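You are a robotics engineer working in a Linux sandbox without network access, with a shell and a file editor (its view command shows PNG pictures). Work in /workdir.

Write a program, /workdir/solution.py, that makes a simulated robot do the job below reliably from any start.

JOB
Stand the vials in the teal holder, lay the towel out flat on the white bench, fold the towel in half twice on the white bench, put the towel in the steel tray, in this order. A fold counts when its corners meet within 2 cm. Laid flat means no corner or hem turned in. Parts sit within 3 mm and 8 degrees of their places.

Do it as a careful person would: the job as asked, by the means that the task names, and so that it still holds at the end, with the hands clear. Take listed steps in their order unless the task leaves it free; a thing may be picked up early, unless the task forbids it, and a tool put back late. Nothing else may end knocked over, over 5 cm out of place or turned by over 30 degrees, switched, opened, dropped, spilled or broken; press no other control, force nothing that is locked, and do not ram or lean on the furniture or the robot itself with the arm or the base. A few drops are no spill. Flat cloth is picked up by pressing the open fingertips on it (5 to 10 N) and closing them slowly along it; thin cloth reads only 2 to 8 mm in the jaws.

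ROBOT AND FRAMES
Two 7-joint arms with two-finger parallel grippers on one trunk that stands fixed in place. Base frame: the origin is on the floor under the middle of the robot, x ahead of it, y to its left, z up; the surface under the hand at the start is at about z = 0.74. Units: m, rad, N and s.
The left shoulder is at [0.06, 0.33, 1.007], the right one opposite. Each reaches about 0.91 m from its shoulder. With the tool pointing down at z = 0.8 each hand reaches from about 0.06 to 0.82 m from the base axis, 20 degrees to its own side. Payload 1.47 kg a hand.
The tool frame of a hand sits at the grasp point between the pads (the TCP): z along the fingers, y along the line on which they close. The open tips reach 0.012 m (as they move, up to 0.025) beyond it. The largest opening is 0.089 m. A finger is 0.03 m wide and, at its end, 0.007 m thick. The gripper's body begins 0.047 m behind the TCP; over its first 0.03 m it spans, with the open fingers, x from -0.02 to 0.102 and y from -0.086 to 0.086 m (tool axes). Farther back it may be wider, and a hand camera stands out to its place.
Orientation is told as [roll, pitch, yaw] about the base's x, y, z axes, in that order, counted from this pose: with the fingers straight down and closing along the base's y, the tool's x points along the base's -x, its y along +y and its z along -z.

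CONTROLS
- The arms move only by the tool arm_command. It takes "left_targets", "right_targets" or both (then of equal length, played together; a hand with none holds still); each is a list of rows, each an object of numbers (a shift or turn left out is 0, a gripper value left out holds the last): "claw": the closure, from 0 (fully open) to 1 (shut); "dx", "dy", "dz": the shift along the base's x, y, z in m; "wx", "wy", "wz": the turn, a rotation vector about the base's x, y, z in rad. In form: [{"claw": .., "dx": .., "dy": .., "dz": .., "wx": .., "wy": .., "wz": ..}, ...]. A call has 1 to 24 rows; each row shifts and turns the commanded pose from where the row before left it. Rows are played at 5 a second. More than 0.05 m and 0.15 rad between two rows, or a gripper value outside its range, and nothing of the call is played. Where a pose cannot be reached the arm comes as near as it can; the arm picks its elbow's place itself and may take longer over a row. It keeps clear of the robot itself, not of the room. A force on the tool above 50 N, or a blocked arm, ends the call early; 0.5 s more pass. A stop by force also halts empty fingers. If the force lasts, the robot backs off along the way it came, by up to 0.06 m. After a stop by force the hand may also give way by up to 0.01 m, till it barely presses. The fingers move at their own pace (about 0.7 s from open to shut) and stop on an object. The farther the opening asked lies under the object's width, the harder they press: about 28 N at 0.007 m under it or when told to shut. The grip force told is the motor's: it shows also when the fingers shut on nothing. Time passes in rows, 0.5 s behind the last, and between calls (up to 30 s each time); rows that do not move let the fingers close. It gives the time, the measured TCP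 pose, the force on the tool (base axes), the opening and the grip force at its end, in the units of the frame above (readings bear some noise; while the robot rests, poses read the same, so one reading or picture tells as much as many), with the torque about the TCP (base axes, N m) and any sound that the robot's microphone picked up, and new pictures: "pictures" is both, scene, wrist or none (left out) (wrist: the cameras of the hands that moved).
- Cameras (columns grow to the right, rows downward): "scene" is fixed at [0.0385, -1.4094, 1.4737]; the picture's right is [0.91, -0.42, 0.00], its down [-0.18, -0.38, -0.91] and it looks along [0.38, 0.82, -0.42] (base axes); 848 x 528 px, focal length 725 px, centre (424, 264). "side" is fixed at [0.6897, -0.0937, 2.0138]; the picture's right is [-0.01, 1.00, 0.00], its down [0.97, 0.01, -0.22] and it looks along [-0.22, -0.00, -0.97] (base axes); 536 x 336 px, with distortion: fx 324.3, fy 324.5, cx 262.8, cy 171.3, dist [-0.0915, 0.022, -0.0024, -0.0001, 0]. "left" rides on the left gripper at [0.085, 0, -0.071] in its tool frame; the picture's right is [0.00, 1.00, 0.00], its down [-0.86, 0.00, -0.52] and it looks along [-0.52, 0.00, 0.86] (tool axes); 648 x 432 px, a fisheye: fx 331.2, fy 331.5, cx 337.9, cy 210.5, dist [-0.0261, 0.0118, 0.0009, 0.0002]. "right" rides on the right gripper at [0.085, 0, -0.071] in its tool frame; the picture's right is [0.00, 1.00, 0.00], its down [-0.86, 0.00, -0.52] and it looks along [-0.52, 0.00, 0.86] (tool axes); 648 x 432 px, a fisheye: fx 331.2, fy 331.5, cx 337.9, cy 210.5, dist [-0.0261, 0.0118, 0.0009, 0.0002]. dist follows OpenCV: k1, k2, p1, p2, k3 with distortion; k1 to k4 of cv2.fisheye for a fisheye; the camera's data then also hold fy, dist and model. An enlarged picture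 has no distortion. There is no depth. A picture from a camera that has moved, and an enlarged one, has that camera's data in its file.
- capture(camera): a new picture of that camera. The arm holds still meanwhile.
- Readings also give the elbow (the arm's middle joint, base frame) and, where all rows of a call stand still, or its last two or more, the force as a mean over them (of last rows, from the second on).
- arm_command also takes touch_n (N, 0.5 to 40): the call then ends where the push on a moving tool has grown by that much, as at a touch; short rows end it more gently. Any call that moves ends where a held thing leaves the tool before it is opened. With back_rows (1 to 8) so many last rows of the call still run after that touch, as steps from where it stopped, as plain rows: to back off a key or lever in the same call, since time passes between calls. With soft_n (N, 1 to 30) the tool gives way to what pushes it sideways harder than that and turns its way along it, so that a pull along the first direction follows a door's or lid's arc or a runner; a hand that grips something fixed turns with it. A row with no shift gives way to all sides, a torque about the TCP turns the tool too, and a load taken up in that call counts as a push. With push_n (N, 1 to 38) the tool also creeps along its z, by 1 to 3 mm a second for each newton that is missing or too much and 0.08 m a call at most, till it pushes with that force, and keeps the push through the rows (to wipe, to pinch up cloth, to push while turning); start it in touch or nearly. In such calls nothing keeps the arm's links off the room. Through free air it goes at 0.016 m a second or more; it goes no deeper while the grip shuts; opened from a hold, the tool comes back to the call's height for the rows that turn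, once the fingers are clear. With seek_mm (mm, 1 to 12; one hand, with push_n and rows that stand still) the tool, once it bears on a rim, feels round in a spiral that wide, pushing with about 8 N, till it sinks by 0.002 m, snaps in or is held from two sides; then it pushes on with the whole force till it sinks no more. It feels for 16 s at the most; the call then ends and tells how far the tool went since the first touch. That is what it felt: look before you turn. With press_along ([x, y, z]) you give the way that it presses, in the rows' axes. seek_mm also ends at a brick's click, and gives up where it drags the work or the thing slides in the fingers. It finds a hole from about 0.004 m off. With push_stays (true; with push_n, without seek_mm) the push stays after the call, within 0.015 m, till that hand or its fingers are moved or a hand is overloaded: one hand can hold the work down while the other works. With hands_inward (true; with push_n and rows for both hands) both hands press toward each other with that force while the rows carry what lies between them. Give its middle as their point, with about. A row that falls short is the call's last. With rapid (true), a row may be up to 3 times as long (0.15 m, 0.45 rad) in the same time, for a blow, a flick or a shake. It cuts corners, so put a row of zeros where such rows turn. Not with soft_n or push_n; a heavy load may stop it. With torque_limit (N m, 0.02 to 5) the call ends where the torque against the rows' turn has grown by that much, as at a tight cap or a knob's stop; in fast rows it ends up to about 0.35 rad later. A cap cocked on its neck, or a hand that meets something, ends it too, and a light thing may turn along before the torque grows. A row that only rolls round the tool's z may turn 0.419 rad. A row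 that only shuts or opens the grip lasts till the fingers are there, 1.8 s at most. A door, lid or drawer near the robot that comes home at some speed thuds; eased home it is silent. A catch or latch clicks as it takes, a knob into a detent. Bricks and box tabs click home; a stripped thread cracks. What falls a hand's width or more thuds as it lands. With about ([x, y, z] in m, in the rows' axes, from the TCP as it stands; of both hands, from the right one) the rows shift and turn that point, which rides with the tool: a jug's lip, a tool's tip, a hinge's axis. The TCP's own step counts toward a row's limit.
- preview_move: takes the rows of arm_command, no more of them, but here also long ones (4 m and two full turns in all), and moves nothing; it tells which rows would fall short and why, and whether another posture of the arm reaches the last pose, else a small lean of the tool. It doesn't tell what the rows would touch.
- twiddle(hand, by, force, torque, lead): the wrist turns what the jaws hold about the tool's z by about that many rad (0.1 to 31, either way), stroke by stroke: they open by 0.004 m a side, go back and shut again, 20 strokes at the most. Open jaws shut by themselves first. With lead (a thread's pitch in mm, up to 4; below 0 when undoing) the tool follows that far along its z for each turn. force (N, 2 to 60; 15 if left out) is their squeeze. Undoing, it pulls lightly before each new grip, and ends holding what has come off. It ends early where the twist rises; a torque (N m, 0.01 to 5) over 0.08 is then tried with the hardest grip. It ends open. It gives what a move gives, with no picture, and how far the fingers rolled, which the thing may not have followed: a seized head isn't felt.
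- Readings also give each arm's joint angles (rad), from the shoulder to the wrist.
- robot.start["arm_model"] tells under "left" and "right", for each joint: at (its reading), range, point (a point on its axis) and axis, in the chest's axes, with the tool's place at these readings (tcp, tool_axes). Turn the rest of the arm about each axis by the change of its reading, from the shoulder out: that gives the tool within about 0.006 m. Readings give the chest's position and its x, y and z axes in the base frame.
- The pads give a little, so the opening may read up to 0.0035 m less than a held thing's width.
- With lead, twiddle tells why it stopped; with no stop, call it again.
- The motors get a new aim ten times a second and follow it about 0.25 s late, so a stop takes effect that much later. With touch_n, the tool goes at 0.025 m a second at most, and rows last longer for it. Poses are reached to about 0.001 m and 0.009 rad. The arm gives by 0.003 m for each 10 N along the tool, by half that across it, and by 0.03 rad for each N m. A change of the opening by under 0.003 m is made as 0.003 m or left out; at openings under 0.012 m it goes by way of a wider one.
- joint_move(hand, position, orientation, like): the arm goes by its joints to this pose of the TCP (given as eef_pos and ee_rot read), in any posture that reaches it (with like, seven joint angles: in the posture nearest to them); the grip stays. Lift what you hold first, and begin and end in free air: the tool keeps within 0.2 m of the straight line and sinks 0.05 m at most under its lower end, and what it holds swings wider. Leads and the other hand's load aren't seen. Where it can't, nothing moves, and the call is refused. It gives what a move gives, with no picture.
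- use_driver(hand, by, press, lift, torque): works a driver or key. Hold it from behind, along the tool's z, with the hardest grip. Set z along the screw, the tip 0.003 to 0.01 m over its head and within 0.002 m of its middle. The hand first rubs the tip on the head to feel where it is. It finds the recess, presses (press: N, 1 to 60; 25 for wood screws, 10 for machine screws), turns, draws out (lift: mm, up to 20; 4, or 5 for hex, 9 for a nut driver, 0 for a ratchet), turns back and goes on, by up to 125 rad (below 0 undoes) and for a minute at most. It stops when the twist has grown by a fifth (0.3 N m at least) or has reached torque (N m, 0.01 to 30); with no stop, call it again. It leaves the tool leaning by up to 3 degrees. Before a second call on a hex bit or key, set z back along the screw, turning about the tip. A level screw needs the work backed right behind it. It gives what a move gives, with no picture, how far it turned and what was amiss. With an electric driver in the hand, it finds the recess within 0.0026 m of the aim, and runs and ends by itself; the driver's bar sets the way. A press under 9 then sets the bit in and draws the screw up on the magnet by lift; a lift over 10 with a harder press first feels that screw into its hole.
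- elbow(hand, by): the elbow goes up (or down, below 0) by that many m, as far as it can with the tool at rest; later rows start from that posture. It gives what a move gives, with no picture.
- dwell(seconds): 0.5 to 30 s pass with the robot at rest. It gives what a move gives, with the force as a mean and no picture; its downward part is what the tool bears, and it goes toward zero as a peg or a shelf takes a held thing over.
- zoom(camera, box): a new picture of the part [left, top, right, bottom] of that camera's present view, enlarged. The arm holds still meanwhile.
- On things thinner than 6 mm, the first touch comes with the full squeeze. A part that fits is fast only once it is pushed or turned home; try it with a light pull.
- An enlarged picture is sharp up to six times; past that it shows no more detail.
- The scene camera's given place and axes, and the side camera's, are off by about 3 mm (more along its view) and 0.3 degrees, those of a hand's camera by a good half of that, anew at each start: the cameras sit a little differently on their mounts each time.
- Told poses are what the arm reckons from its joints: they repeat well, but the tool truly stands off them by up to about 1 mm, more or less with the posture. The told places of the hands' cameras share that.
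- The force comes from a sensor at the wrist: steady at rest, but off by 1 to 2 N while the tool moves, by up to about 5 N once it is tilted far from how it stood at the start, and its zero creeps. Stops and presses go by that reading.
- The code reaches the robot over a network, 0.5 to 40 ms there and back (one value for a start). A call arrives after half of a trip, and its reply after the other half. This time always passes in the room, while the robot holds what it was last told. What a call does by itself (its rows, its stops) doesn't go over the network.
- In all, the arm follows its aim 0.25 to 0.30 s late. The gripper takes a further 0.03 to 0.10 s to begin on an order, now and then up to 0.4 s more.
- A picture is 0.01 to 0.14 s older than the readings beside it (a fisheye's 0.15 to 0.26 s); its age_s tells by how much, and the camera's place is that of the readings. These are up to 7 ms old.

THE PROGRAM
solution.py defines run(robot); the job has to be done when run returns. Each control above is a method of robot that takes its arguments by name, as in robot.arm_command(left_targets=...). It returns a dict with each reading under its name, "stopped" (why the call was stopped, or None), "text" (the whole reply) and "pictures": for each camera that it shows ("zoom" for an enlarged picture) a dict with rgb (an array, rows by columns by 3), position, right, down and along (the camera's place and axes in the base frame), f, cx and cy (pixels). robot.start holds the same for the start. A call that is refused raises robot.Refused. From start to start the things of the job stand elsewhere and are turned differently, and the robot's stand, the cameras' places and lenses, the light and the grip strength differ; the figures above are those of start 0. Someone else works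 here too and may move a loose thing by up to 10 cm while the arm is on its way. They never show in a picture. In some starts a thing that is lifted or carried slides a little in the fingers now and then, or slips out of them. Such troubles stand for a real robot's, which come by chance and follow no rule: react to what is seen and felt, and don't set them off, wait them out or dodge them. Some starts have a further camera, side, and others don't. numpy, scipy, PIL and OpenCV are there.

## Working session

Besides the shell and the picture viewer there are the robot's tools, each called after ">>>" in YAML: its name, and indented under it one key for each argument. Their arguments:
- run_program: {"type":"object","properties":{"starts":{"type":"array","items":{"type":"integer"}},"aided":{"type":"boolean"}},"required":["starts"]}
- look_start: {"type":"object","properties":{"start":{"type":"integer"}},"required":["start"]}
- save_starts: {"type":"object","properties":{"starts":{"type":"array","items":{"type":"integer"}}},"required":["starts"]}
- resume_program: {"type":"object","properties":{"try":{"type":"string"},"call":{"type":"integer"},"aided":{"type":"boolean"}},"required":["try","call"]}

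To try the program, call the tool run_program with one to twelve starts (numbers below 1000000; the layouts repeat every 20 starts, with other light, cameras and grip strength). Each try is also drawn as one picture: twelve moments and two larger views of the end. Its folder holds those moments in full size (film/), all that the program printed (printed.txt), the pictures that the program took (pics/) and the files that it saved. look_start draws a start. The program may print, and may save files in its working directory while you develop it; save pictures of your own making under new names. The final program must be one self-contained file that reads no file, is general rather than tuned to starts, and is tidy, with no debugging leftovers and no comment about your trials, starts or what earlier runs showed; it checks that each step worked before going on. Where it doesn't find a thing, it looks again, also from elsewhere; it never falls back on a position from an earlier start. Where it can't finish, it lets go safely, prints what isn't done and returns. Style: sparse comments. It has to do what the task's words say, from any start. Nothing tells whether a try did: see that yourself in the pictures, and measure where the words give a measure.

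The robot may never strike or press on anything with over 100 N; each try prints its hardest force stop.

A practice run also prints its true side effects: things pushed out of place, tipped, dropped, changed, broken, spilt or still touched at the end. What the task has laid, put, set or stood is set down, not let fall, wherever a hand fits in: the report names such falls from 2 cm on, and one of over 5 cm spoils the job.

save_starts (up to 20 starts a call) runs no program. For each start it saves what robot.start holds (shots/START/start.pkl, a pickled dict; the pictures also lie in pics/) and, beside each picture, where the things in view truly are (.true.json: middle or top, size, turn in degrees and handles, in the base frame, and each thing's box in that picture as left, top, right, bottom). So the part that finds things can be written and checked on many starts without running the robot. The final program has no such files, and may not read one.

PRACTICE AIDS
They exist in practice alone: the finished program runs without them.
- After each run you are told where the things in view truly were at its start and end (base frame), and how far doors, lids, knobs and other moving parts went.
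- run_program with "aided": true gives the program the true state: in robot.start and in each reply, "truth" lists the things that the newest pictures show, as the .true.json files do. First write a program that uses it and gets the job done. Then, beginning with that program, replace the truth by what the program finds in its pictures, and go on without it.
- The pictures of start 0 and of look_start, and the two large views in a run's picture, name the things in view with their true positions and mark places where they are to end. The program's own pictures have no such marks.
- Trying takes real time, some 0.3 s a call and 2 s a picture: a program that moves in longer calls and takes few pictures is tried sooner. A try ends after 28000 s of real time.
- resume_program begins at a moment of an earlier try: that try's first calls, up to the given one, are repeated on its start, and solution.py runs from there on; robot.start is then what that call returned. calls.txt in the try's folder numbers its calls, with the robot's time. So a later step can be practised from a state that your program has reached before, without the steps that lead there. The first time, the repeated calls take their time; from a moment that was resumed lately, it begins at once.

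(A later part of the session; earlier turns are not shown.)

```bash
cd /workdir; ls; ls runs | tail -20; cat src/f_towel.py
```

```text
dev
old
pics
runs
shots
solution.py
src
start0
view
099_start639
100_start639
101_start639
102_start624
103_start628
104_start628
105_start628
106_start628
107_start660
107_start661
107_start662
107_start664
107_start666
107_start668
107_start671
107_start675
107_start679
107_start684
107_start691
107_start699


class Pinch(NamedTuple):
    inset: float = 0.016  # from the outline to the middle of the fingers
    width: float = 0.04  # of the open jaws
    bite: float = 0.0  # from an edge that they close across to the inner finger
    tilt: float = 0.0  # lowers the outer finger to the bench
    press: float = 6.5
    draw: float = 0.0  # drawing the top layer back first rolls a crease up off the bench
    lift: float = 0.035  # to try the hold
    firm: float = 0.0014  # the least that a good hold reads in the jaws
    retry: float = 0.0  # how much farther in another try goes, if there is one


TIP = Pinch(retry=0.005)
TUFT = Pinch(inset=0.044, retry=-0.01)
HEM = Pinch(width=0.036, bite=0.032, tilt=0.02, press=8.0, retry=0.005)
RIDGE = Pinch(inset=0.013, press=8.0, firm=0.00215)
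FIRST_CREASE = Pinch(width=0.027, bite=0.021, tilt=0.11, press=7.0, draw=0.009, lift=0.014)
LAST_CREASE = FIRST_CREASE._replace(tilt=0.2, firm=0.0033)
SCOOP_TILT = 0.8
CREASE_TILT = 0.7
OVER_THE_RIM = ((0.02, 0.03), (0.11, 0.03), (0.145, 0.015), (0.168, -0.016), (0.176, -0.024))
Grip = namedtuple("Grip", "point out outer pinch")
Grip.__doc__ = "The jaws close along out, near a point of the outline that faces outer."


def between_fingers(grip):
    pinch = grip.pinch
    return grip.point - pinch.inset * grip.outer + (pinch.width / 2 - pinch.bite if pinch.bite else 0) * grip.out


def next_try(grip):
    return grip._replace(point=grip.point - grip.pinch.retry * (grip.outer + bool(grip.pinch.bite) * grip.out))


def line_grips(ends, out, pinch):
    """Grips for the two ends of a line, given by hand."""
    axis = unit(ends["left"] - ends["right"])
    out = across(axis) * np.sign(across(axis) @ out)
    return {hand: Grip(ends[hand], out, SIDE[hand] * axis, pinch) for hand in HANDS}


def corner_grip(corner, pinch):
    return Grip(corner.p, across(corner.out), corner.out, pinch)


def tow_path(start, way, end, last_way, length=0.1):
    """Where to lead a thing that trails along a way, so that it turns like a cart; yields points and ways."""
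    knots = np.array([start + length * way, start, end + 2 * length * last_way, end + length * last_way])
    for share in np.linspace(0.1, 1, 10):
        chord = knots
        while len(chord) > 2:
            chord = chord[:-1] + share * np.diff(chord, axis=0)
        way = unit(chord[0] - chord[1])
        yield chord[0] + share * (chord[1] - chord[0]) - length * way, way


def by_hand(pair, key=lambda p: p[1]):
    return dict(zip(HANDS, sorted(pair, key=key, reverse=True)))


class Scoop(namedtuple("Scoop", "corner way splay camera depth opening")):
    """The left hand's approach to an edge that runs to the right from a corner; the cloth lies along the way."""

    def pose(self, inset, forward, height=0.002, width=None):
        point = at(self.corner - inset * across(self.way) + forward * self.way, BENCH_Z + height)
        pointing = turned(self.way, -self.splay)
        yaw = yaw_for("left", self.corner, self.camera * across(pointing))
        return lower_tip_at(point, yaw, SCOOP_TILT * pointing, self.opening if width is None else width)


class Hold:
    """Poses for two hands that hold the towel between them and turn it till they stand on an axis."""

    def __init__(self, arms, axis):
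        left, right = (arms.tips(hand)[:2] for hand in HANDS)
        self.middle, self.apart, self.heading = (left + right) / 2, norm(left - right), heading(left - right)
        self.turn = wrap(heading(axis) - self.heading)
        self.yaws = {hand: arms.aim[hand].yaw for hand in HANDS}

    def poses(self, xy, z, share=1.0, lean=UPRIGHT):
        poses = {}
        for hand in HANDS:
            point = at(xy + SIDE[hand] * self.apart / 2 * along(self.heading + share * self.turn), z)
            yaw = within_wrist(hand, point, self.yaws[hand] + share * self.turn)
            poses[hand] = tips_at(point, yaw, lean_to_reach(hand, point, lean))
        return poses

    def trailing(self, tail, way):
        """Lays half a towel's length down along a way from tail on; every layer is dragged all the while."""
        top = HANGING + 0.012
        knots = ((-0.035, top), (-0.028, HANGING), (0.015, HANGING - 0.012), (0.07, HANGING - 0.042),
                 (0.13, 0.06), (HANGING - 0.012, 0.016), (HANGING, 0.009))
        return [self.poses(tail + shift * way, BENCH_Z + height, lean=0.45 * (height / top - 1) * way) for shift, height in knots]


class Fingers:
    """Pinches cloth up and lets it go."""

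    def __init__(self, arms):
        self.arms = arms

    def holding(self):
        return [hand for hand in HANDS if 0.0009 < self.arms.width(hand) < 0.0125]

    def choose_yaws(self, grips, axis):
        """Yaws that keep the cameras out of the other hand's way and the wrists in range, also once on the axis."""
        points = np.array([grip.point for grip in grips.values()])
        turn = wrap(heading(axis) - heading(points[0] - points[1])) if len(points) == 2 else 0.0

        def cost(yaws):
            total, bodies = 0.0, []
            for (hand, grip), yaw in zip(grips.items(), yaws):
                later = points.mean(0) + turned(grip.point - points.mean(0), turn)
                total += abs(yaw - self.arms.aim[hand].yaw) + 20 * (abs(wrist_turn(hand, grip.point, yaw) - np.pi) > 2.8)
                total += 10 * (abs(wrist_turn(hand, later, yaw + turn) - np.pi) > 2.6)
                total += 5 * (grip.pinch == TUFT and along(yaw) @ grip.outer < 0)
                bodies.append(between_fingers(grip) - np.linspace(0, 0.06, 4)[:, None] * along(yaw))
            if len(bodies) == 2:
                total += 1000 * max(0.0, 0.115 - np.linalg.norm(bodies[0][:, None] - bodies[1], axis=2).min())
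            return total

        options = [[yaw_for(hand, grip.point, s * grip.outer) for s in (1, -1)] for hand, grip in grips.items()]
        return dict(zip(grips, min(itertools.product(*options), key=cost)))

    @staticmethod
    def over(hand, grip, yaw, height):
        point = between_fingers(grip)
        outward = grip.outer * np.sign(grip.outer @ along(azimuth(hand, point)))
        for angle in np.arange(0.0, 0.4, 0.02):
            lean = angle * outward - grip.pinch.tilt * grip.out
            if stretch(hand, tips_at(at(point, BENCH_Z), yaw, lean)) < STRETCH_LIMIT:
                break
        return tips_over(point, height, yaw, lean, grip.pinch.width)

    def refined(self, hand, grip):
        view = self.arms.look(hand)
        if grip.pinch in (TIP, TUFT):
            point = find_tip(view, grip.point, grip.outer)
        elif grip.pinch == HEM:
            point = find_corner(view, grip.point, grip.out, grip.outer, 0.012)
        elif grip.pinch.draw:
            point = find_corner(view, grip.point, grip.out, grip.outer)
        else:
            point = find_middle(view, grip.point, grip.outer)
        print('take', hand, grip.point, point, round(self.arms.aim[hand].yaw, 2), self.arms.aim[hand].lean)
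        return None if point is None else grip._replace(point=point)

    def close(self, grips):
        """Presses the open fingertips on the cloth and closes them slowly along it."""
        arms = self.arms
        for _ in range(4):
            excess = {hand: arms.force(hand)[2] - grip.pinch.press for hand, grip in grips.items()}
            if max(map(abs, excess.values())) < 1.5:
                break
            arms.go({hand: arms.shifted(hand, excess[hand] * 0.0005 * UP) for hand in grips})
        for hand, grip in grips.items():
            if grip.pinch.draw:
                arms.go({hand: arms.shifted(hand, at(-grip.pinch.draw * grip.out, 0.0))}, step=0.003)
        for share in (0.62, 0.32, 0.0, 0.0):
            if arms.go({hand: arms.shifted(hand, width=share * grip.pinch.width) for hand, grip in grips.items()}) and not share:
                break

    def floor(self, hand):
        """Where the hand would be with its fingertips on the bench."""
        return at(self.arms.aim[hand].p, BENCH_Z + (self.arms.position(hand) - self.arms.tips(hand))[2])

    def lift(self, hands, height):
        self.arms.sync(hands)
        self.arms.go({hand: self.arms.aim[hand]._replace(p=self.floor(hand) + height * UP) for hand in hands}, step=0.01)

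    def take(self, grips, axis=LEFTWARD):
        """Pinches the towel after a close look and lifts it a little; a hand with a poor hold tries again."""
        arms, hands = self.arms, list(grips)
        yaws = self.choose_yaws(grips, axis)

        def descend(*heights):
            return arms.go({hand: [self.over(hand, grip, yaws[hand], h) for h in heights] for hand, grip in grips.items()})

        arms.roll(yaws)
        if not descend(0.14, 0.085, 0.085):
            return False
        grips = {hand: self.refined(hand, grip) for hand, grip in grips.items()}
        arms.sync(hands)
        if not all(grips.values()) or not descend(0.05, 0.02, 0.009, 0.004, -0.0007):
            return False
        for _ in range(3):
            self.close(grips)
            self.lift(hands, min(grip.pinch.lift for grip in grips.values()))
            peek(self, 'lifted'); print('widths', [arms.width(h) for h in hands])
            grips = {hand: next_try(grip) for hand, grip in grips.items() if arms.width(hand) < grip.pinch.firm}
            if self.holding() == hands and not grips:
                return True
            self.lift(hands, 0.008)
            if not any(grip.pinch.retry for grip in grips.values()) or not descend(0.008, 0.008, 0.004, -0.0007):
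                break
        self.let_go(hands, 0.03)
        return False

    def draw_taut(self, hold, xy, z, apart):
        hold.apart = max(hold.apart, apart)
        self.arms.go(hold.poses(xy, z), step=0.003, touch_n=2.5)
        hold.apart = norm(self.arms.tips("left") - self.arms.tips("right")) - 0.001
        print('apart', hold.apart, self.arms.force('left'), self.arms.force('right'), self.arms.width('left'), self.arms.width('right'))
        peek(self, 'hang')
        return len(self.holding()) == 2

    def carry(self, steps, step):
        """Plays poses, given by hand; tells whether these hands still hold the towel at the last of them."""
        arms, hands = self.arms, list(steps[0])
        for _ in range(3):
            if arms.go({hand: [poses[hand] for poses in steps] for hand in hands}, step) or self.holding() != hands:
                break
            offsets = [norm(poses[hands[0]].p - arms.position(hands[0])) for poses in steps]
            steps = steps[min(np.argmin(offsets) + 1, len(steps) - 1):]
        return self.holding() == hands and all(norm(steps[-1][hand].p - arms.position(hand)) < 0.015 for hand in hands)

    def scoop(self, scoop, held, raised, beside, least):
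        """While the right hand raises an edge, a left finger slides under it and on to the corner; there the jaws shut."""
        arms, under, depth, (low, high) = self.arms, scoop.pose, scoop.depth, raised
        entry, end = (scoop.corner - held) @ across(scoop.way) - beside, 0.018
        for _ in range(3):
            if "right" not in self.holding():
                break
            arms.go({"right": [low, high]}, step=0.01)
            arms.go({"left": [under(entry - 0.044, -0.06, 0.05), under(entry, -0.05, 0.03)] + 2 * [under(entry, -0.01, 0.006)]})
            arms.sync(["left"])
            peek(self, 'entry')
            if (arms.go({"left": [under(entry, 0.01), under(entry, depth + 0.013), under(entry - 0.034, depth + 0.01)]}, step=0.006)
                    and arms.go({"left": under((entry + end) / 2 - 0.012, depth + 0.005), "right": low}, step=0.005)
                    and arms.go({"left": under(end, depth)}, step=0.005, touch_n=8.0)):
                peek(self, 'scooped')
                widths = *np.arange(scoop.opening - 0.008, 0.01, -0.01), 0.0, 0.0
                arms.go({"left": [under(end, depth, width=width) for width in widths]})
                print('widths', [arms.width(h) for h in HANDS])
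                if len(self.holding()) == 2 and least < arms.width("left") < 0.008:
                    return True
            arms.go({"left": [arms.shifted("left", 0.006 * UP, 0.02), arms.shifted("left", at(-0.06 * scoop.way, 0.016))]}, step=0.01)
        return False

    def take_strip(self, corner, way):
        """Both layers of the open corner for the left hand; the right hand's jaws should still be round the crease."""
        arms, left = self.arms, across(way)
        arms.go({"right": arms.shifted("right", width=0.0)})
        if not self.holding():
            self.let_go(["right"], 0.018)
            crease = Grip(corner - TOWEL / 2 * left, -left, -way, FIRST_CREASE)
            if not any(self.take({"right": crease}) for _ in range(2)):
                return False
        held, yaw = arms.tips("right")[:2], arms.aim["right"].yaw
        raised = [tips_at(at(held + forward * way, BENCH_Z + height), yaw + swing, tilt * turned(left, swing))
                  for forward, height, tilt, swing in ((0.005, 0.03, CREASE_TILT, 0.0), (0.014, 0.056, 1.05, 0.25))]
        scoop = Scoop(corner, way, splay=0.0, camera=-1, depth=0.018, opening=0.08)
        ready = scoop.pose(0.018, -0.03, 0.12)
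        arms.go({"left": arms.aim["left"]._replace(p=ready.p + at(0.1 * way + 0.05 * left, 0.1))})
        arms.roll({"left": ready.yaw})
        return arms.go({"left": ready}) and self.scoop(scoop, held, raised, 0.021, 0.88 * min(arms.width("right"), 0.0024))

    def take_pack(self, corner, way):
        """All layers of the crease's open end for the left hand; the right hand holds its closed end."""
        arms, left = self.arms, across(way)
        held, yaw = arms.tips("right")[:2], arms.aim["right"].yaw
        raised = [tips_at(at(held + forward * way + 0.004 * left, BENCH_Z + height), yaw, 0.25 * way + tilt * left)
                  for forward, height, tilt in ((0.004, 0.025, 0.12), (0.01, 0.045, 0.2))]
        arms.go({"right": raised}, step=0.01)
        peek(self, 'raised')
        seen = find_corner(arms.look("left"), corner, -way, left)
        print('pack corner', corner, seen)
        if seen is None:
            return False
        scoop = Scoop(seen, way, splay=0.5, camera=1, depth=0.036, opening=0.07)
        ready = scoop.pose(-0.04, 0.08, 0.075)
        arms.swing("left", ready, (0.5, 2.4, -0.6))
        return arms.go({"left": [ready, scoop.pose(0.0, -0.04, 0.045)]}) and self.scoop(scoop, held, raised, 0.064, 0.0035)

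    def hand_over(self):
        """Both hands stand the stiff crease up; the right one slides to its middle and takes it alone."""
        arms, held = self.arms, self.arms.tips("right")[:2]
        left = unit((arms.tips("left") - 0.017 * arms.axes("left")[:, 2])[:2] - held)
< truncated lines 311-385 >
...s)
        self.cloth = find_towel(bench.views)
        self.shunned = []
        self.doubled = False
        self.held_hem = -AHEAD
        self.strip = None
        self.to_do = list(TOWEL_STEPS)

    def run(self):
        self.look()
        for attempt in range(4):
            self.to_do = list(TOWEL_STEPS)
            self.doubled = attempt > 0 and self.cloth.share < 0.62
            if self.doubled and self.cloth.share < 0.4:
                self.shake_out()
            for step in (self.spread, self.fold_once, self.fold_again, self.stow):
                print('==', step.__name__)
                if not step():
                    break
                self.to_do.pop(0)
            else:
                return
            if ONCE: break
        raise Failed("the towel did not come to lie as it should")

    def give_up(self):
        self.put_down()

    @staticmethod
    def viewpoint(hand, xy):
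        offset = xy - shoulder(hand)[:2]
        p = at(shoulder(hand)[:2] + min(norm(offset), 0.56) * unit(offset), LOOK_Z)
        return Pose(p, yaw_for(hand, p, SIDE[hand] * LEFTWARD), UPRIGHT, 0.016)

    def look(self, near=None, z=CLOTH_Z):
        if near is None:
            near = self.cloth.box.centre if self.cloth else np.array([0.5, 0.0])
        for shift in (0.0, 0.0, 0.25, -0.25):
            middle = np.array([max(near[0], 0.36), np.clip(near[1] + shift, -0.3, 0.3)])
            self.arms.park({hand: self.viewpoint(hand, middle + 0.15 * SIDE[hand] * LEFTWARD) for hand in HANDS})
            views = [self.arms.look(hand) for hand in HANDS]
            self.bench.note_holder(views)
            self.bench.clutter = find_clutter(self.bench.views + views)
            self.cloth = find_towel(views, z)
            if (c := self.cloth): print('cloth share %.3f whole %d ragged %.3f' % (c.share, c.whole, c.ragged), 'sides', c.sides.round(3), 'missing', c.missing.round(3), 'quad', c.quad.round(3).tolist())
            note(self)
            if self.cloth and self.cloth.whole:
                return
            if self.cloth:
                near = self.cloth.box.centre
        if not self.cloth:
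            raise Failed("the towel is nowhere to be seen")

    def free_spot(self):
        return self.bench.free_spot(TOWEL / 2 + 0.04, [0.5, 0.0])

    def free_corners(self):
        """The outline's corners that fingers can get down to."""
        return [c for c in self.cloth.corners() if all(abs(box.gap(c.p - 0.02 * c.out)) > 0.03 for box in self.bench.furniture())]

    def spread(self):
        vain = 0
        for _ in range(CYCLES):
            share, corners = self.cloth.share, self.choose_corners()
            if corners and vain < 2 + self.doubled:
                self.hang_and_lay(corners)
                vain = vain + 1 if self.cloth.share < min(share + 0.1, 0.8) else 0
            else:
                self.shake_out()
                vain = 0
            if self.lies_flat(0.95, 0.006) or share > 0.9 and self.lies_flat(0.94, 0.012):
                return True
        return False

    def lies_flat(self, share, flaw):
        return self.cloth.misfit(TOWEL, TOWEL) < 0.025 and self.cloth.flaw < flaw and self.cloth.share > share

    def is_hem(self, a, b):
        v = Box(a.p, unit(b.p - a.p), None).local(self.cloth.outline)[:, 1]
        return 0.7 < norm(a.p - b.p) / TOWEL < 1.05 and min(v.max(), -v.min()) < 0.11 * norm(a.p - b.p)

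    def choose_corners(self):
        """Two points of the outline that are likely to be corners of the towel, best the ends of one hem."""
        def merit(pair):
            a, b = pair.values()
            blunt = sum(max(0.0, c.angle - 1.7) for c in (a, b))
            shunned = sum(nearest(self.shunned, c.p, 0.05) is not None for c in (a, b))
            far = sum(max(0.0, norm(c.p - shoulder(hand)[:2]) - 0.71) for hand, c in pair.items())
            slant, abreast = unit(a.p - b.p)
            return (self.is_hem(a, b) * (1.6 + 0.6 * slant) + 6 * min(norm(a.p - b.p), 0.34) + abreast
                    - 2 * blunt - 0.3 * shunned - 15 * far)

        print('corners', [(c.p.round(3).tolist(), round(c.angle, 2)) for c in self.cloth.corners()])
        pairs = [by_hand(pair, lambda c: c.p[1]) for pair in itertools.combinations(self.free_corners(), 2)
                 if norm(pair[0].p - pair[1].p) > 0.2]
        return max(pairs, key=merit, default=None)

    def hang_and_lay(self, corners):
        """Hangs the towel between the hands and trails it out on the bench."""
        spot, ends, hem = self.free_spot(), {hand: c.p for hand, c in corners.items()}, self.is_hem(*corners.values())
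        print('spot', spot, 'pair', ends, hem); print('NOTE', 'hem' if hem else 'diag')
        inward = self.cloth.outline.mean(0) - ends["left"]
        if hem:
            grips = line_grips(ends, -inward, HEM)
            for hand, corner in corners.items():
                if not 1.2 < corner.angle < 2.05:
                    grips[hand] = corner_grip(corner, TIP)
                elif self.doubled:  # a tuft is of the top layer alone
                    grips[hand] = corner_grip(corner, TUFT)
        else:
            # a pinch at the very tip curls it, which only suits the corner that is taken again
            grips = {"left": corner_grip(corners["left"], TIP), "right": corner_grip(corners["right"], TUFT)}
        self.shunned = list(ends.values())
        if not self.fingers.take(grips):
            return self.look()
        way = AHEAD * np.sign(inward @ across(ends["left"] - ends["right"])) if hem else AHEAD
        if self.trail_out(spot, way, hem):
            self.shunned = [self.arms.tips(hand)[:2] for hand in HANDS]
            self.held_hem = (self.held_hem + way) / 2 if self.cloth.share > 0.85 else way
            self.fingers.let_go(HANDS, 0.045)
        self.put_down()
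        self.look(spot)
        self.doubled = hem and self.cloth.share < 0.62

    def trail_out(self, spot, way, hem):
        """A hem hangs slack and is straightened only when it is down; drawn taut in the air, it keeps a crease."""
        fingers, hold = self.fingers, Hold(self.arms, LEFTWARD)
        span, top, high = (TOWEL - 0.044 if hem else 0.39), BENCH_Z + TOWEL + 0.005, spot - 0.05 * AHEAD
        if hem:
            hold.apart = min(hold.apart, span)
        up = [hold.poses(hold.middle, BENCH_Z + 0.06, 0.0), hold.poses((hold.middle + spot) / 2, BENCH_Z + 0.24, 0.5),
              hold.poses(high, top)]
        if not (fingers.carry(up, 0.035) and fingers.draw_taut(hold, high, top, span)):
            return False
        start = spot - (TOWEL / 2 + 0.03) * way
        end = spot + (TOWEL / 2 - 0.02) * way if hold.apart < TOWEL else self.room_for(spot + 0.13 * way, hold.apart)
        landing = ((0.8, 0.06), (1.0, 0.024), (1.0, 0.012)) if hem else ((0.8, 0.05), (0.93, 0.018), (1.0, 0.006))
        down = [hold.poses(start + t * (end - start), BENCH_Z + height) for t, height in ((0.0, top - BENCH_Z), (0.4, 0.2), *landing)]
        return fingers.carry(down, 0.03) and (not hem or fingers.draw_taut(hold, end, BENCH_Z + 0.012, TOWEL - 0.028))

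    def room_for(self, middle, apart):
        """Shifts a place for both hands sideways till each has room."""
        room = self.bench.clearance()
        shifts = np.linspace(-0.1, 0.1, 21)[:, None] * LEFTWARD
        gaps = np.minimum(*(on_plan(room, middle + shifts + s * apart / 2 * LEFTWARD) for s in (1, -1)))
        return middle + shifts[np.argmax(np.minimum(gaps, 0.08) - 0.1 * abs(shifts[:, 1]))]

    def shake_out(self):
        """Lifts the towel by a tuft of its top layer, so that it falls open and shows other corners."""
        def cost(choice):
            hand, corner = choice
            return abs(corner.angle - np.pi / 2) + 3 * abs(norm(corner.p - shoulder(hand)[:2]) - 0.58)

        print('NOTE shake')
        choices = [(hand_for([c.p]), c) for c in self.free_corners()]
        if not choices:
            raise Failed("the towel offers no hold")
        hand, corner = min(choices, key=cost)
        self.bench.stand_aside(OTHER[hand])
        self.fingers.take({hand: corner_grip(corner, TUFT)})
        self.doubled = False
        self.put_down()
        self.look()

    def put_down(self):
        """If a hand still holds the towel, trails it across the free spot and lets go."""
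        arms, spot = self.arms, self.free_spot()
        if not self.fingers.holding():
            return
        hand = self.fingers.holding()[-1]
        arms.go({OTHER[hand]: arms.shifted(OTHER[hand], width=0.04)})
        self.bench.stand_aside(OTHER[hand])
        way, first = unit([1.0, SIDE[hand]]), arms.tips(hand)
        points = [at(first + 0.3 * (at(spot, 0) - first), BENCH_Z + 0.4)]
        points += [at(spot + shift * way, BENCH_Z + height) for shift, height in ((-0.05, 0.52), (-0.2, 0.48), (0.16, 0.06), (0.21, 0.012))]
        for point in points:
            arms.go({hand: tips_at(point, within_wrist(hand, point, arms.aim[hand].yaw), lean_to_reach(hand, point))}, 0.035)
        self.cloth, self.shunned = None, [arms.tips(hand)[:2]]
        self.fingers.let_go([hand], 0.045)

    def pinch_up(self, size, grips, axis=LEFTWARD):
        """Takes the towel by these grips while it is a rectangle of about that size."""
        for _ in range(4):
            if self.cloth.misfit(*size) > 0.035:
                break
            if self.fingers.take(grips(), axis):
                return True
            self.look()
        return False

    def strip_place(self):
        """Where the towel, folded once, leaves room for the hands, and a heading that the left wrist can point along."""
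        room = np.minimum(*(on_plan(self.bench.clearance(), PLAN + s * TOWEL / 4 * AHEAD) for s in (1, -1))) - TOWEL / 4
        elbow_room = self.bench.tray.gap(PLAN - [TOWEL / 2 - 0.03, TOWEL / 4])
        score = 4 * np.minimum(room, 0.025) + 2 * np.minimum(elbow_room, 0.11) - np.linalg.norm(PLAN - [0.49, 0.01], axis=2)
        middle = PLAN.reshape(-1, 2)[score.argmax()]
        return middle, along(np.clip(azimuth("left", middle + [-TOWEL / 2, TOWEL / 4]) + 0.65, 0.0, 0.5))

    def fold_once(self):
        """Lifts the towel by its middle line, so that the halves hang together, and trails it out lengthwise.
        The hem that was held keeps a curl and would tuck under if it led; turned this way, it trails."""
        def middle(a, b):
            a, b = self.cloth.end(a, unit(a - b)), self.cloth.end(b, unit(b - a))
            return (a + b) / 2 + (TOWEL + 0.003 - norm(a - b)) / 2 * self.held_hem

        def grips():
            return line_grips({hand: middle(*self.cloth.edge(SIDE[hand] * LEFTWARD)) for hand in HANDS}, AHEAD, RIDGE)

        arms, fingers = self.arms, self.fingers
        spot, way = self.strip_place()
        print('strip place', spot, way)
        if not self.pinch_up((TOWEL, TOWEL), grips, way):
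            return False
        hold, top, left = Hold(arms, way), BENCH_Z + HANGING + 0.03, across(way)
        up = [hold.poses(hold.middle + t * (spot - hold.middle), top, t) for t in np.linspace(0, 1, 7)]
        if (fingers.carry(up, 0.02) and fingers.draw_taut(hold, spot, top, TOWEL - 2 * RIDGE.inset)
                and fingers.carry(hold.trailing(spot + TOWEL / 4 * left, -left), 0.015)):
            arms.go({"right": arms.shifted("right", width=0.014)})
            fingers.let_go(["left"], 0.018)
            arms.park({"left": self.viewpoint("left", spot + 0.1 * LEFTWARD)})
            self.strip = find_strip(arms.look("left"), spot, way)
            note(self)
            if self.strip:
                return True
            fingers.let_go(["right"], 0.018)
        self.put_down()
        self.look(spot)
        return False

    def fold_again(self):
        strip = self.strip
        way = unit(strip.far - strip.near)
        if self.fingers.take_strip(strip.near, way):
            self.fingers.turn_over(strip)
        self.put_down()
        self.look(strip.far - TOWEL / 4 * (way + across(way)))
        peek(self, 'lying')
        return self.cloth.misfit(TOWEL / 2, TOWEL / 2) < FOLD_SLACK

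    def pick_up_pack(self):
        """Ends with the middle of the last crease in the right hand."""
        def grips():
            return line_grips(by_hand(self.cloth.edge(-AHEAD)), -AHEAD, LAST_CREASE)

        arms, fingers = self.arms, self.fingers
        for _ in range(3):
            if not self.pinch_up((TOWEL / 2, TOWEL / 2), lambda: {"right": grips()["right"]}):
                break
            corner, way = grips()["left"].point, -grips()["left"].out
            if fingers.take_pack(corner, way) and fingers.hand_over():
                return True
            if fingers.holding():
                back = {hand: at(((corner - arms.tips(hand)[:2]) @ way + 0.01) * way, 0.012) for hand in fingers.holding()}
                arms.go({hand: arms.aim[hand]._replace(p=fingers.floor(hand) + by) for hand, by in back.items()}, step=0.01)
            fingers.let_go(HANDS, 0.03)
            self.look()
        return False

    def sight_rim(self):
        """Where the hand is to cross the tray's left rim, and the way out of the tray there."""
        self.bench.note_holder([self.arms.look("left")])
        tray = self.bench.tray
        out = across(along(wrap(heading(tray.axis), np.pi / 2)))
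        print('tray seen', tray.centre, out)
        return tray.centre + TRAY_HALF * out - 0.016 * across(out), out

    def stow(self):
        """Tows the towel along the bench and over the tray's rim; if it hung free, its sides would flute and pleat."""
        def held(xy, z, way, tilt=0.3):
            lean = lean_to_reach("right", at(xy, z), tilt * way + 0.1 * across(way))
            return {"right": tips_at(at(xy, z), yaw_for("right", xy, -across(way)), lean)}

        arms, bench, fingers = self.arms, self.bench, self.fingers
        if not self.pick_up_pack():
            return False
        arms.park({"left": self.viewpoint("left", bench.tray.centre + [-0.05, 0.55])})
        (rim, out), (inside, clear) = self.sight_rim(), OVER_THE_RIM[0]
        path = tow_path(arms.tips("right")[:2], -across(along(arms.aim["right"].yaw)), rim - inside * out, out)
        if fingers.carry([held(xy, TRAY_RIM_Z + clear * min(1.0, 0.2 * (i + 1)), way, 0.12 + 0.02 * i)
                          for i, (xy, way) in enumerate(path)], 0.015):
            peek(self, 'hang')
            arms.go({"left": self.viewpoint("left", bench.tray.centre + [-0.1, 0.38])})
            rim, out = self.sight_rim()
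            if fingers.carry([held(rim - inside * out, TRAY_RIM_Z + height, out) for inside, height in OVER_THE_RIM], 0.012):
                fingers.let_go(["right"], 0.03)
        self.put_down()
        self.look(bench.tray.centre, TRAY_FLOOR_Z + 0.004)
        peek(self, 'lying')
        return self.cloth.misfit(TOWEL / 2, TOWEL / 2) < FOLD_SLACK and bench.tray.gap(self.cloth.quad).max() < 0
```

```bash
cd /workdir; sed -n 305,392p src/f_towel.py; cat dev/peeks.py; cat dev/chk.py
```

```text
        def poses(share, slack):
            crease = far - slack * way - (TOWEL / 2 - 0.0235 + strip.spare) * left
            ends = {"left": at(crease - 0.032 * way + apart * left, BENCH_Z + 0.02), "right": at(crease - 0.008 * way, BENCH_Z + 0.014)}
            points = {hand: start[hand] + np.sin(np.pi * share / 2) ** 2 * (ends[hand] - start[hand])
                      + 0.1 * np.sin(np.pi * share) * UP for hand in HANDS}
            off_forearm = np.interp(share, (0.0, 0.125, 0.25, 0.5), (0.0, 0.22, 0.22, 0.0)) * left
            leans = {"left": np.interp(share, (0.0, 0.7), (SCOOP_TILT, -0.45)) * way + off_forearm, "right": CREASE_TILT * left}
            rolls = {"left": 0.0, "right": -np.pi * min(1.0, 1.1 * share)}
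            return {hand: tips_at(p, yaws[hand] + rolls[hand], lean_to_reach(hand, p, leans[hand])) for hand, p in points.items()}

        # the lower half slides a little, so its corner is sighted twice on the way
        for shares, out, aside in (((0.125, 0.25, 0.375, 0.5, 0.5), left, way), ((0.625, 0.75, 0.85, 0.85), way, left)):
            if not self.carry([poses(share, 0.014) for share in shares], 0.02):
                return
            far = far + (find_edge(arms.look("left"), far - 0.03 * aside, out, 0.015) or 0.0) * out
            print('far', far); note(self)
        if self.carry([poses(0.93, 0.003), poses(1.0, 0.0)], 0.02):
            peek(self, 'turned')
            arms.go({hand: [arms.shifted(hand, width=width)] + [self.away(hand, at(k * off, z)) for k, z in ((0, 0), (1, 0.01), (1.5, 0.07))]
                     for hand, width, off in (("left", 0.04, 0.02 * way), ("right", 0.014, -0.02 * left))}, step=0.02)
            self.pat("left", far - 0.012 * (way + left), BENCH_Z)

    def away(self, hand, by):
        """The present pose with the fingertips shifted, leaning farther out if the arm needs it."""
        aim = self.arms.aim[hand]
        point = aim.p + tip_reach(0.0) * tool_axes(aim.yaw, aim.lean)[:, 2] + by
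        return tips_at(point, aim.yaw, lean_to_reach(hand, point, aim.lean))._replace(width=None)

    def pat(self, hand, xy, z):
        """Presses curled corners flat."""
        def over(height):
            return tips_over(xy, z - BENCH_Z + height, yaw, lean_to_reach(hand, at(xy, z)), 0.0)

        yaw = self.arms.aim[hand].yaw
        if self.arms.go({hand: [over(0.08), over(0.05), over(0.05)]}):
            peek(self, 'pat')
            self.arms.sync([hand])
            self.arms.go({hand: [over(height) for height in (0.02, 0.008, 0.0, 0.0, 0.0, 0.06)]}, step=0.015)

    def let_go(self, hands, width):
        arms = self.arms
        peek(self, 'release')
        arms.go({hand: [arms.shifted(hand, width=width)] + [self.away(hand, z * UP) for z in (0.0, 0.008, 0.02, 0.11)]
                 for hand in hands})


class Towel:
    """Spreads the towel, folds it twice and lays it in the tray; begins anew if a step spoils it."""

    def __init__(self, arms, bench):
        self.arms, self.bench, self.fingers = arms, bench, Fingers(arms)
        self.cloth = find_towel(bench.views)
        self.shunned = []
        self.doubled = False
        self.held_hem = -AHEAD
        self.strip = None
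        self.to_do = list(TOWEL_STEPS)

    def run(self):
        self.look()
        for attempt in range(4):
            self.to_do = list(TOWEL_STEPS)
            self.doubled = attempt > 0 and self.cloth.share < 0.62
            if self.doubled and self.cloth.share < 0.4:
                self.shake_out()
            for step in (self.spread, self.fold_once, self.fold_again, self.stow):
                print('==', step.__name__)
                if not step():
                    break
                self.to_do.pop(0)
            else:
                return
            if ONCE: break
        raise Failed("the towel did not come to lie as it should")

    def give_up(self):
        self.put_down()

    @staticmethod
    def viewpoint(hand, xy):
        offset = xy - shoulder(hand)[:2]
        p = at(shoulder(hand)[:2] + min(norm(offset), 0.56) * unit(offset), LOOK_Z)
        return Pose(p, yaw_for(hand, p, SIDE[hand] * LEFTWARD), UPRIGHT, 0.016)

    def look(self, near=None, z=CLOTH_Z):
        if near is None:
            near = self.cloth.box.centre if self.cloth else np.array([0.5, 0.0])
        for shift in (0.0, 0.0, 0.25, -0.25):
# peeks.py kinds cols width dirs : zoom pictures of the given peek kinds (kind[:index])
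import sys, re
sys.path.insert(0, '/workdir/dev')
from sheet import *
kinds = sys.argv[1].split(','); cols = int(sys.argv[2]); w = int(sys.argv[3]); ims = []; names = []
for d in sys.argv[4:]:
    P = re.findall(r'peek (\w+) (\d+)', open(d + '/log.txt').read())
    for k in kinds:
        k, i, back = (k.split(':') + ['0', '0'])[:3]
        ns = [int(n) for kk, n in P if kk == k]
        try:
            n = ns[int(i)] - int(back); ims.append(load('%s/p%03d_zoom.pkl' % (d, n))); names.append('%s:%d %s' % (d.split('start')[-1], n, k))
        except (IndexError, OSError): pass
sheet('/workdir/view/s.png', ims, cols, w, names)
import sys,re,numpy as np
for d in sys.argv[1:]:
    t=open(d+'/log.txt').read(); out=[d.split('start')[-1]]
    parts=re.split(r'== (\w+)',t)
    out.append('stock x%d'%parts[0].count('stock'))
    for name,body in zip(parts[1::2],parts[2::2]):
        T=re.findall(r'TRUE n\d+ open (\S+) top (\S+) .* d (\[.*\])',body)
        if not T: out.append(name+'?'); continue
        o,top,dd=T[-1]; dd=eval(dd)
        if name=='spread': out.append('SP %s o%s t%s min%d'%(''.join(x[0] for x in re.findall(r'NOTE (\w+)',body)),o,top[2:],dd[0]))
        elif name=='fold_once': out.append('F1 %d,%d'%tuple(dd[:2]))
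        else: out.append('%s D%d'%('F2' if name=='fold_again' else 'ST',dd[-1]))
        if name!='spread': out.append('w'+'|'.join('/'.join('%.1f'%(1000*x) for x in eval(w)) for w in re.findall(r'(?:widths|handed) (\[.*\])',body)))
        n=len(re.findall(r'!! .*(?:stopped|out of reach|ended)',body))
        if n: out.append('!%d'%n)
    out.append(re.findall(r'DONE|FAILED.*',t)[-1][:30] if re.findall(r'DONE|FAILED',t) else '?')
    print(*out)
```

```bash
cd /workdir; cat src/a_core.py
```

```text
"""Stands the vials in the holder, then spreads the towel, folds it twice and lays it in the tray."""
import contextlib
import itertools
from collections import namedtuple
from typing import NamedTuple

import cv2
import numpy as np
from scipy.spatial.transform import Rotation

HANDS = ("left", "right")
SIDE = {"left": 1.0, "right": -1.0}
OTHER = {"left": "right", "right": "left"}
FINGERS_DOWN = np.diag([-1.0, 1.0, -1.0])
UP = np.array([0.0, 0.0, 1.0])
AHEAD, LEFTWARD = np.eye(2)
UPRIGHT = np.zeros(2)
FULL_OPEN = 0.089
GIVE = 0.0003
STRETCH_LIMIT = 0.632

BENCH_Z = 0.74
CLOTH_Z = BENCH_Z + 0.002
TRAVEL_Z = BENCH_Z + 0.12
LOOK_Z = BENCH_Z + 0.40
VIAL_LENGTH = 0.06
VIAL_OPEN = 0.036
VIAL_SLANT = 0.88
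CAP_RADIUS = 0.007
CAP_TOP_Z = BENCH_Z + 0.064
CAP_GRIP = 0.018
LYING_Z = BENCH_Z + CAP_RADIUS
HOLDER_TOP_Z = BENCH_Z + 0.023
HOLDER_HALF = np.array([0.066, 0.018])
HOLE_RADIUS = 0.0066
RACK_HALF = np.array([0.076, 0.018])
HOLDER_TO_TRAY = 0.143
TRAY_HALF = 0.125
TRAY_FLOOR_Z = BENCH_Z + 0.004
TRAY_RIM_Z = BENCH_Z + 0.04
TOWEL = 0.358
HANGING = TOWEL / 2 - 0.015
FOLD_SLACK = 0.015
TOWEL_STEPS = ("lay the towel out flat", "fold it in half", "fold it again", "put it in the tray")

# lean: the way the fingers point from straight down, as a level vector whose length is the angle
Pose = namedtuple("Pose", "p yaw lean width", defaults=(UPRIGHT, None))


class Failed(Exception):
    pass


class Box(namedtuple("Box", "centre axis half")):
    """A level rectangle."""

    def local(self, xy):
        return (xy - self.centre) @ np.array([self.axis, across(self.axis)]).T

    def point(self, u, v):
        return self.centre + u * self.axis + v * across(self.axis)

    def gap(self, xy):
        return (abs(self.local(xy)) - self.half).max(-1)

    def corners(self):
        return np.array([self.point(u * self.half[0], v * self.half[1]) for u, v in ((1, 1), (-1, 1), (-1, -1), (1, -1))])


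def norm(v):
    return float(np.linalg.norm(v))


def unit(v):
    return np.asarray(v, float) / max(norm(v), 1e-9)


def heading(v):
    return float(np.arctan2(v[1], v[0]))


def along(angle):
    return np.array([np.cos(angle), np.sin(angle)])


def across(v):
    return np.array([-v[1], v[0]])


def turned(v, angle):
    return np.cos(angle) * v + np.sin(angle) * across(v)


def wrap(angle, period=2 * np.pi):
    return (angle + period / 2) % period - period / 2


def at(xy, z):
    return np.array([xy[0], xy[1], z], float)


def leaning(lean):
    return Rotation.from_rotvec([lean[1], -lean[0], 0.0]).as_matrix()


def tool_axes(yaw, lean):
    return leaning(lean) @ Rotation.from_rotvec(yaw * UP).as_matrix() @ FINGERS_DOWN


def tip_reach(width):
    """How far the fingertips stand beyond the TCP; the fingers swing on 55 mm links."""
    return np.sqrt(0.055 ** 2 - (width / 2 - 0.009) ** 2) - 0.03


def tips_at(point, yaw, lean=UPRIGHT, width=0.0):
    return Pose(point - tip_reach(width) * tool_axes(yaw, lean)[:, 2], yaw, lean, width)


def tips_over(xy, height, yaw, lean, width):
    """A pose in which the lowest edge of the fingertips is that high over the bench."""
    drop = abs(tool_axes(yaw, lean)[2, :2]) @ [0.015, width / 2 + 0.004]
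    return tips_at(at(xy, BENCH_Z + height + drop), yaw, lean, width)


def lower_tip_at(point, yaw, lean, width):
    """A pose, leaning across the jaws, in which the lower fingertip's lowest edge is at a point."""
    rising = at(np.cos(norm(lean)) * unit(lean), np.sin(norm(lean)))
    return tips_at(point + (width / 2 + 0.007) * rising, yaw, lean, width)


def shoulder(hand):
    return np.array([0.06, 0.33 * SIDE[hand], 1.007])


def azimuth(hand, p):
    return heading(p[:2] - shoulder(hand)[:2])


def wrist_turn(hand, p, yaw):
    """The last joint's angle from its stop; it is free from about 0.1 to 6.2 rad."""
    return SIDE[hand] * (yaw - azimuth(hand, p))


def within_wrist(hand, p, yaw, margin=0.3):
    return azimuth(hand, p) + SIDE[hand] * np.clip(wrist_turn(hand, p, yaw), margin, 2 * np.pi - margin)


def yaw_for(hand, p, camera_side):
    """The yaw within the wrist's range that puts the hand's camera on that side."""
    return azimuth(hand, p) + SIDE[hand] * (wrist_turn(hand, p, heading(-camera_side)) % (2 * np.pi))


def stretch(hand, pose):
    """The distance from shoulder to wrist that a pose needs."""
    down = tool_axes(pose.yaw, pose.lean)[:, 2]
    flange = pose.p - 0.247 * down - shoulder(hand)
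    axial = flange @ down
    return float(np.hypot(axial, norm(flange - axial * down) - 0.076))


def lean_to_reach(hand, tips, wanted=UPRIGHT):
    """A wanted lean, with as much outward lean added as the fingertips need to get to a point."""
    for angle in np.arange(0.0, 1.15, 0.02):
        lean = wanted + angle * along(azimuth(hand, tips))
        if stretch(hand, tips_at(tips, 0.0, lean)) < STRETCH_LIMIT:
            break
    return lean


class Arms:
    """Moves both hands through absolute poses and keeps the latest readings."""

    def __init__(self, robot):
        self.robot = robot
        self.state = robot.start
        self.aim = {hand: self.measured(hand) for hand in HANDS}

    def position(self, hand):
        return np.array(self.state[hand + "_eef_pos"], float)

    def axes(self, hand):
        return Rotation.from_euler("xyz", self.state[hand + "_ee_rot"]).as_matrix() @ FINGERS_DOWN

    def tips(self, hand):
        return self.position(hand) + tip_reach(self.width(hand)) * self.axes(hand)[:, 2]

    def force(self, hand):
        return np.array(self.state[hand + "_force"], float)

    def width(self, hand):
        return self.state[hand + "_grip_width"]

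    def joints(self, hand):
        return self.state[hand + "_joint angles"]

    def measured(self, hand):
        p, axes = self.position(hand), self.axes(hand)
        lean = unit(axes[:2, 2]) * np.arccos(np.clip(-axes[2, 2], -1, 1))
        yaw = heading(-leaning(lean).T @ axes[:, 0])
        wrist = azimuth(hand, p) + SIDE[hand] * (self.joints(hand)[6] + np.pi)
        return Pose(p - GIVE * self.force(hand)[2] * UP, wrist + wrap(yaw - wrist), lean)

    def rows(self, paths, step):
        """Cuts paths of equally many poses into rows that the hands play together."""
        rows = {hand: [] for hand in paths}
        last = {hand: self.aim[hand] for hand in paths}
        for goals in zip(*paths.values()):
            legs = [(last[hand], goal) for hand, goal in zip(paths, goals)]
            turn = 0.145 if any(norm(b.p - a.p) + norm(a.lean) + norm(b.lean) for a, b in legs) else 0.41
            need = max(max(norm(b.p - a.p) / step, (abs(b.yaw - a.yaw) + norm(b.lean - a.lean)) / turn) for a, b in legs)
            count = max(1, int(np.ceil(need - 1e-6)))
            for hand, (a, b) in zip(paths, legs):
                axes = [tool_axes(a.yaw + t * (b.yaw - a.yaw), a.lean + t * (b.lean - a.lean))
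                        for t in np.linspace(0, 1, count + 1)]
                for old, new in zip(axes, axes[1:]):
                    values = np.r_[(b.p - a.p) / count, Rotation.from_matrix(new @ old.T).as_rotvec()]
                    rows[hand].append(dict(zip(("dx", "dy", "dz", "wx", "wy", "wz"), map(float, values))))
                if b.width is not None:
                    rows[hand][-count]["claw"] = float(np.clip(1 - b.width / FULL_OPEN, 0, 1))
                last[hand] = b
        return rows

    def go(self, paths, step=0.045, **options):
        """Plays a pose or a list of poses for each hand; tells whether they were played to the end."""
        paths = {hand: [path] if isinstance(path, Pose) else path for hand, path in paths.items()}
        rows = self.rows(paths, step)
        for i in range(0, len(next(iter(rows.values()))), 24):
            targets = {hand + "_targets": r[i:i + 24] for hand, r in rows.items()}
            self.state = self.robot.arm_command(**targets, **options)
            cut = bool(self.state["stopped"]) or "out of reach" in self.state["text"]
            if cut:
                break
        for hand, path in paths.items():
            lost = cut or "push_n" in options or norm(path[-1].p - self.position(hand)) > 0.012
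            self.aim[hand] = self.measured(hand) if lost else path[-1]._replace(width=None)
        return not cut

    def shifted(self, hand, by=(0, 0, 0), width=None):
        return self.aim[hand]._replace(p=self.aim[hand].p + by, width=width)

    def swing(self, hand, pose, bends=None):
        """Goes by the joints, to a plain posture; the shoulder joints drift against each other otherwise."""
        upper, elbow, wrist = bends or (0.0, *self.joints(hand)[3:6:2])
        like = [-SIDE[hand] * azimuth(hand, pose.p), upper, 0.0, elbow, 0.0, wrist, wrist_turn(hand, pose.p, pose.yaw) - np.pi]
        angles = Rotation.from_matrix(tool_axes(pose.yaw, pose.lean) @ FINGERS_DOWN).as_euler("xyz")
        try:
            self.state = self.robot.joint_move(hand=hand, position=pose.p.tolist(), orientation=angles.tolist(),
                                               like=[float(q) for q in like])
        except self.robot.Refused:
            return
        self.aim[hand] = self.measured(hand)

    def travel(self, hand, poses, step=0.045):
        """Goes through poses in free air; if a joint runs into its stop, ends by way of a plain posture."""
        goal = poses[-1]
        if not self.go({hand: poses + [goal]}, step) and not self.state["stopped"]:
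            self.rise(goal.p[2] + 0.1, [hand])
            self.swing(hand, goal._replace(p=goal.p + 0.1 * UP))
            self.go({hand: [goal, goal]}, step)
        return norm(self.position(hand) - goal.p) < 0.008

    def rise(self, z, hands=HANDS):
        low = [hand for hand in hands if self.aim[hand].p[2] < z - 0.01]
        if low:
            self.go({hand: self.shifted(hand, (z - self.aim[hand].p[2]) * UP) for hand in low})

    def roll(self, yaws):
        """Makes the larger part of a long turn on the spot, where the wrist is quickest."""
        paths = {}
        for hand, yaw in yaws.items():
            aim = self.aim[hand]._replace(lean=UPRIGHT)
            yaw = within_wrist(hand, aim.p, yaw, 0.7)
            if abs(yaw - aim.yaw) > 1.2:
                paths[hand] = [aim, aim._replace(yaw=yaw)]
        if paths:
            self.go(paths)

    def park(self, poses):
        """Takes empty hands up to poses high over the bench and well apart."""
        self.rise(TRAVEL_Z, list(poses))
        far = {hand: pose for hand, pose in poses.items() if abs(pose.yaw - self.aim[hand].yaw) > 2.0}
        if far:
            self.go({hand: pose._replace(lean=UPRIGHT, yaw=self.aim[hand].yaw + azimuth(hand, pose.p) - azimuth(hand, self.aim[hand].p))
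                     if hand in far else pose for hand, pose in poses.items()})
            self.roll({hand: pose.yaw for hand, pose in far.items()})
        self.go({hand: [pose, pose] for hand, pose in poses.items()})
        for hand, pose in poses.items():
            if abs(self.joints(hand)[2]) > 0.9 or norm(self.aim[hand].p - pose.p) > 0.02:
                self.swing(hand, pose)

    def sync(self, hands=HANDS):
        """Reckons the next move from where the hands are, not from where they were sent."""
        for hand in hands:
            self.aim[hand] = self.measured(hand)

    def look(self, camera):
        return View(self.robot.capture(camera=camera)["pictures"][camera])

    def zoom(self, camera, box):
        return View(self.robot.zoom(camera=camera, box=[int(v) for v in box])["pictures"]["zoom"])
```

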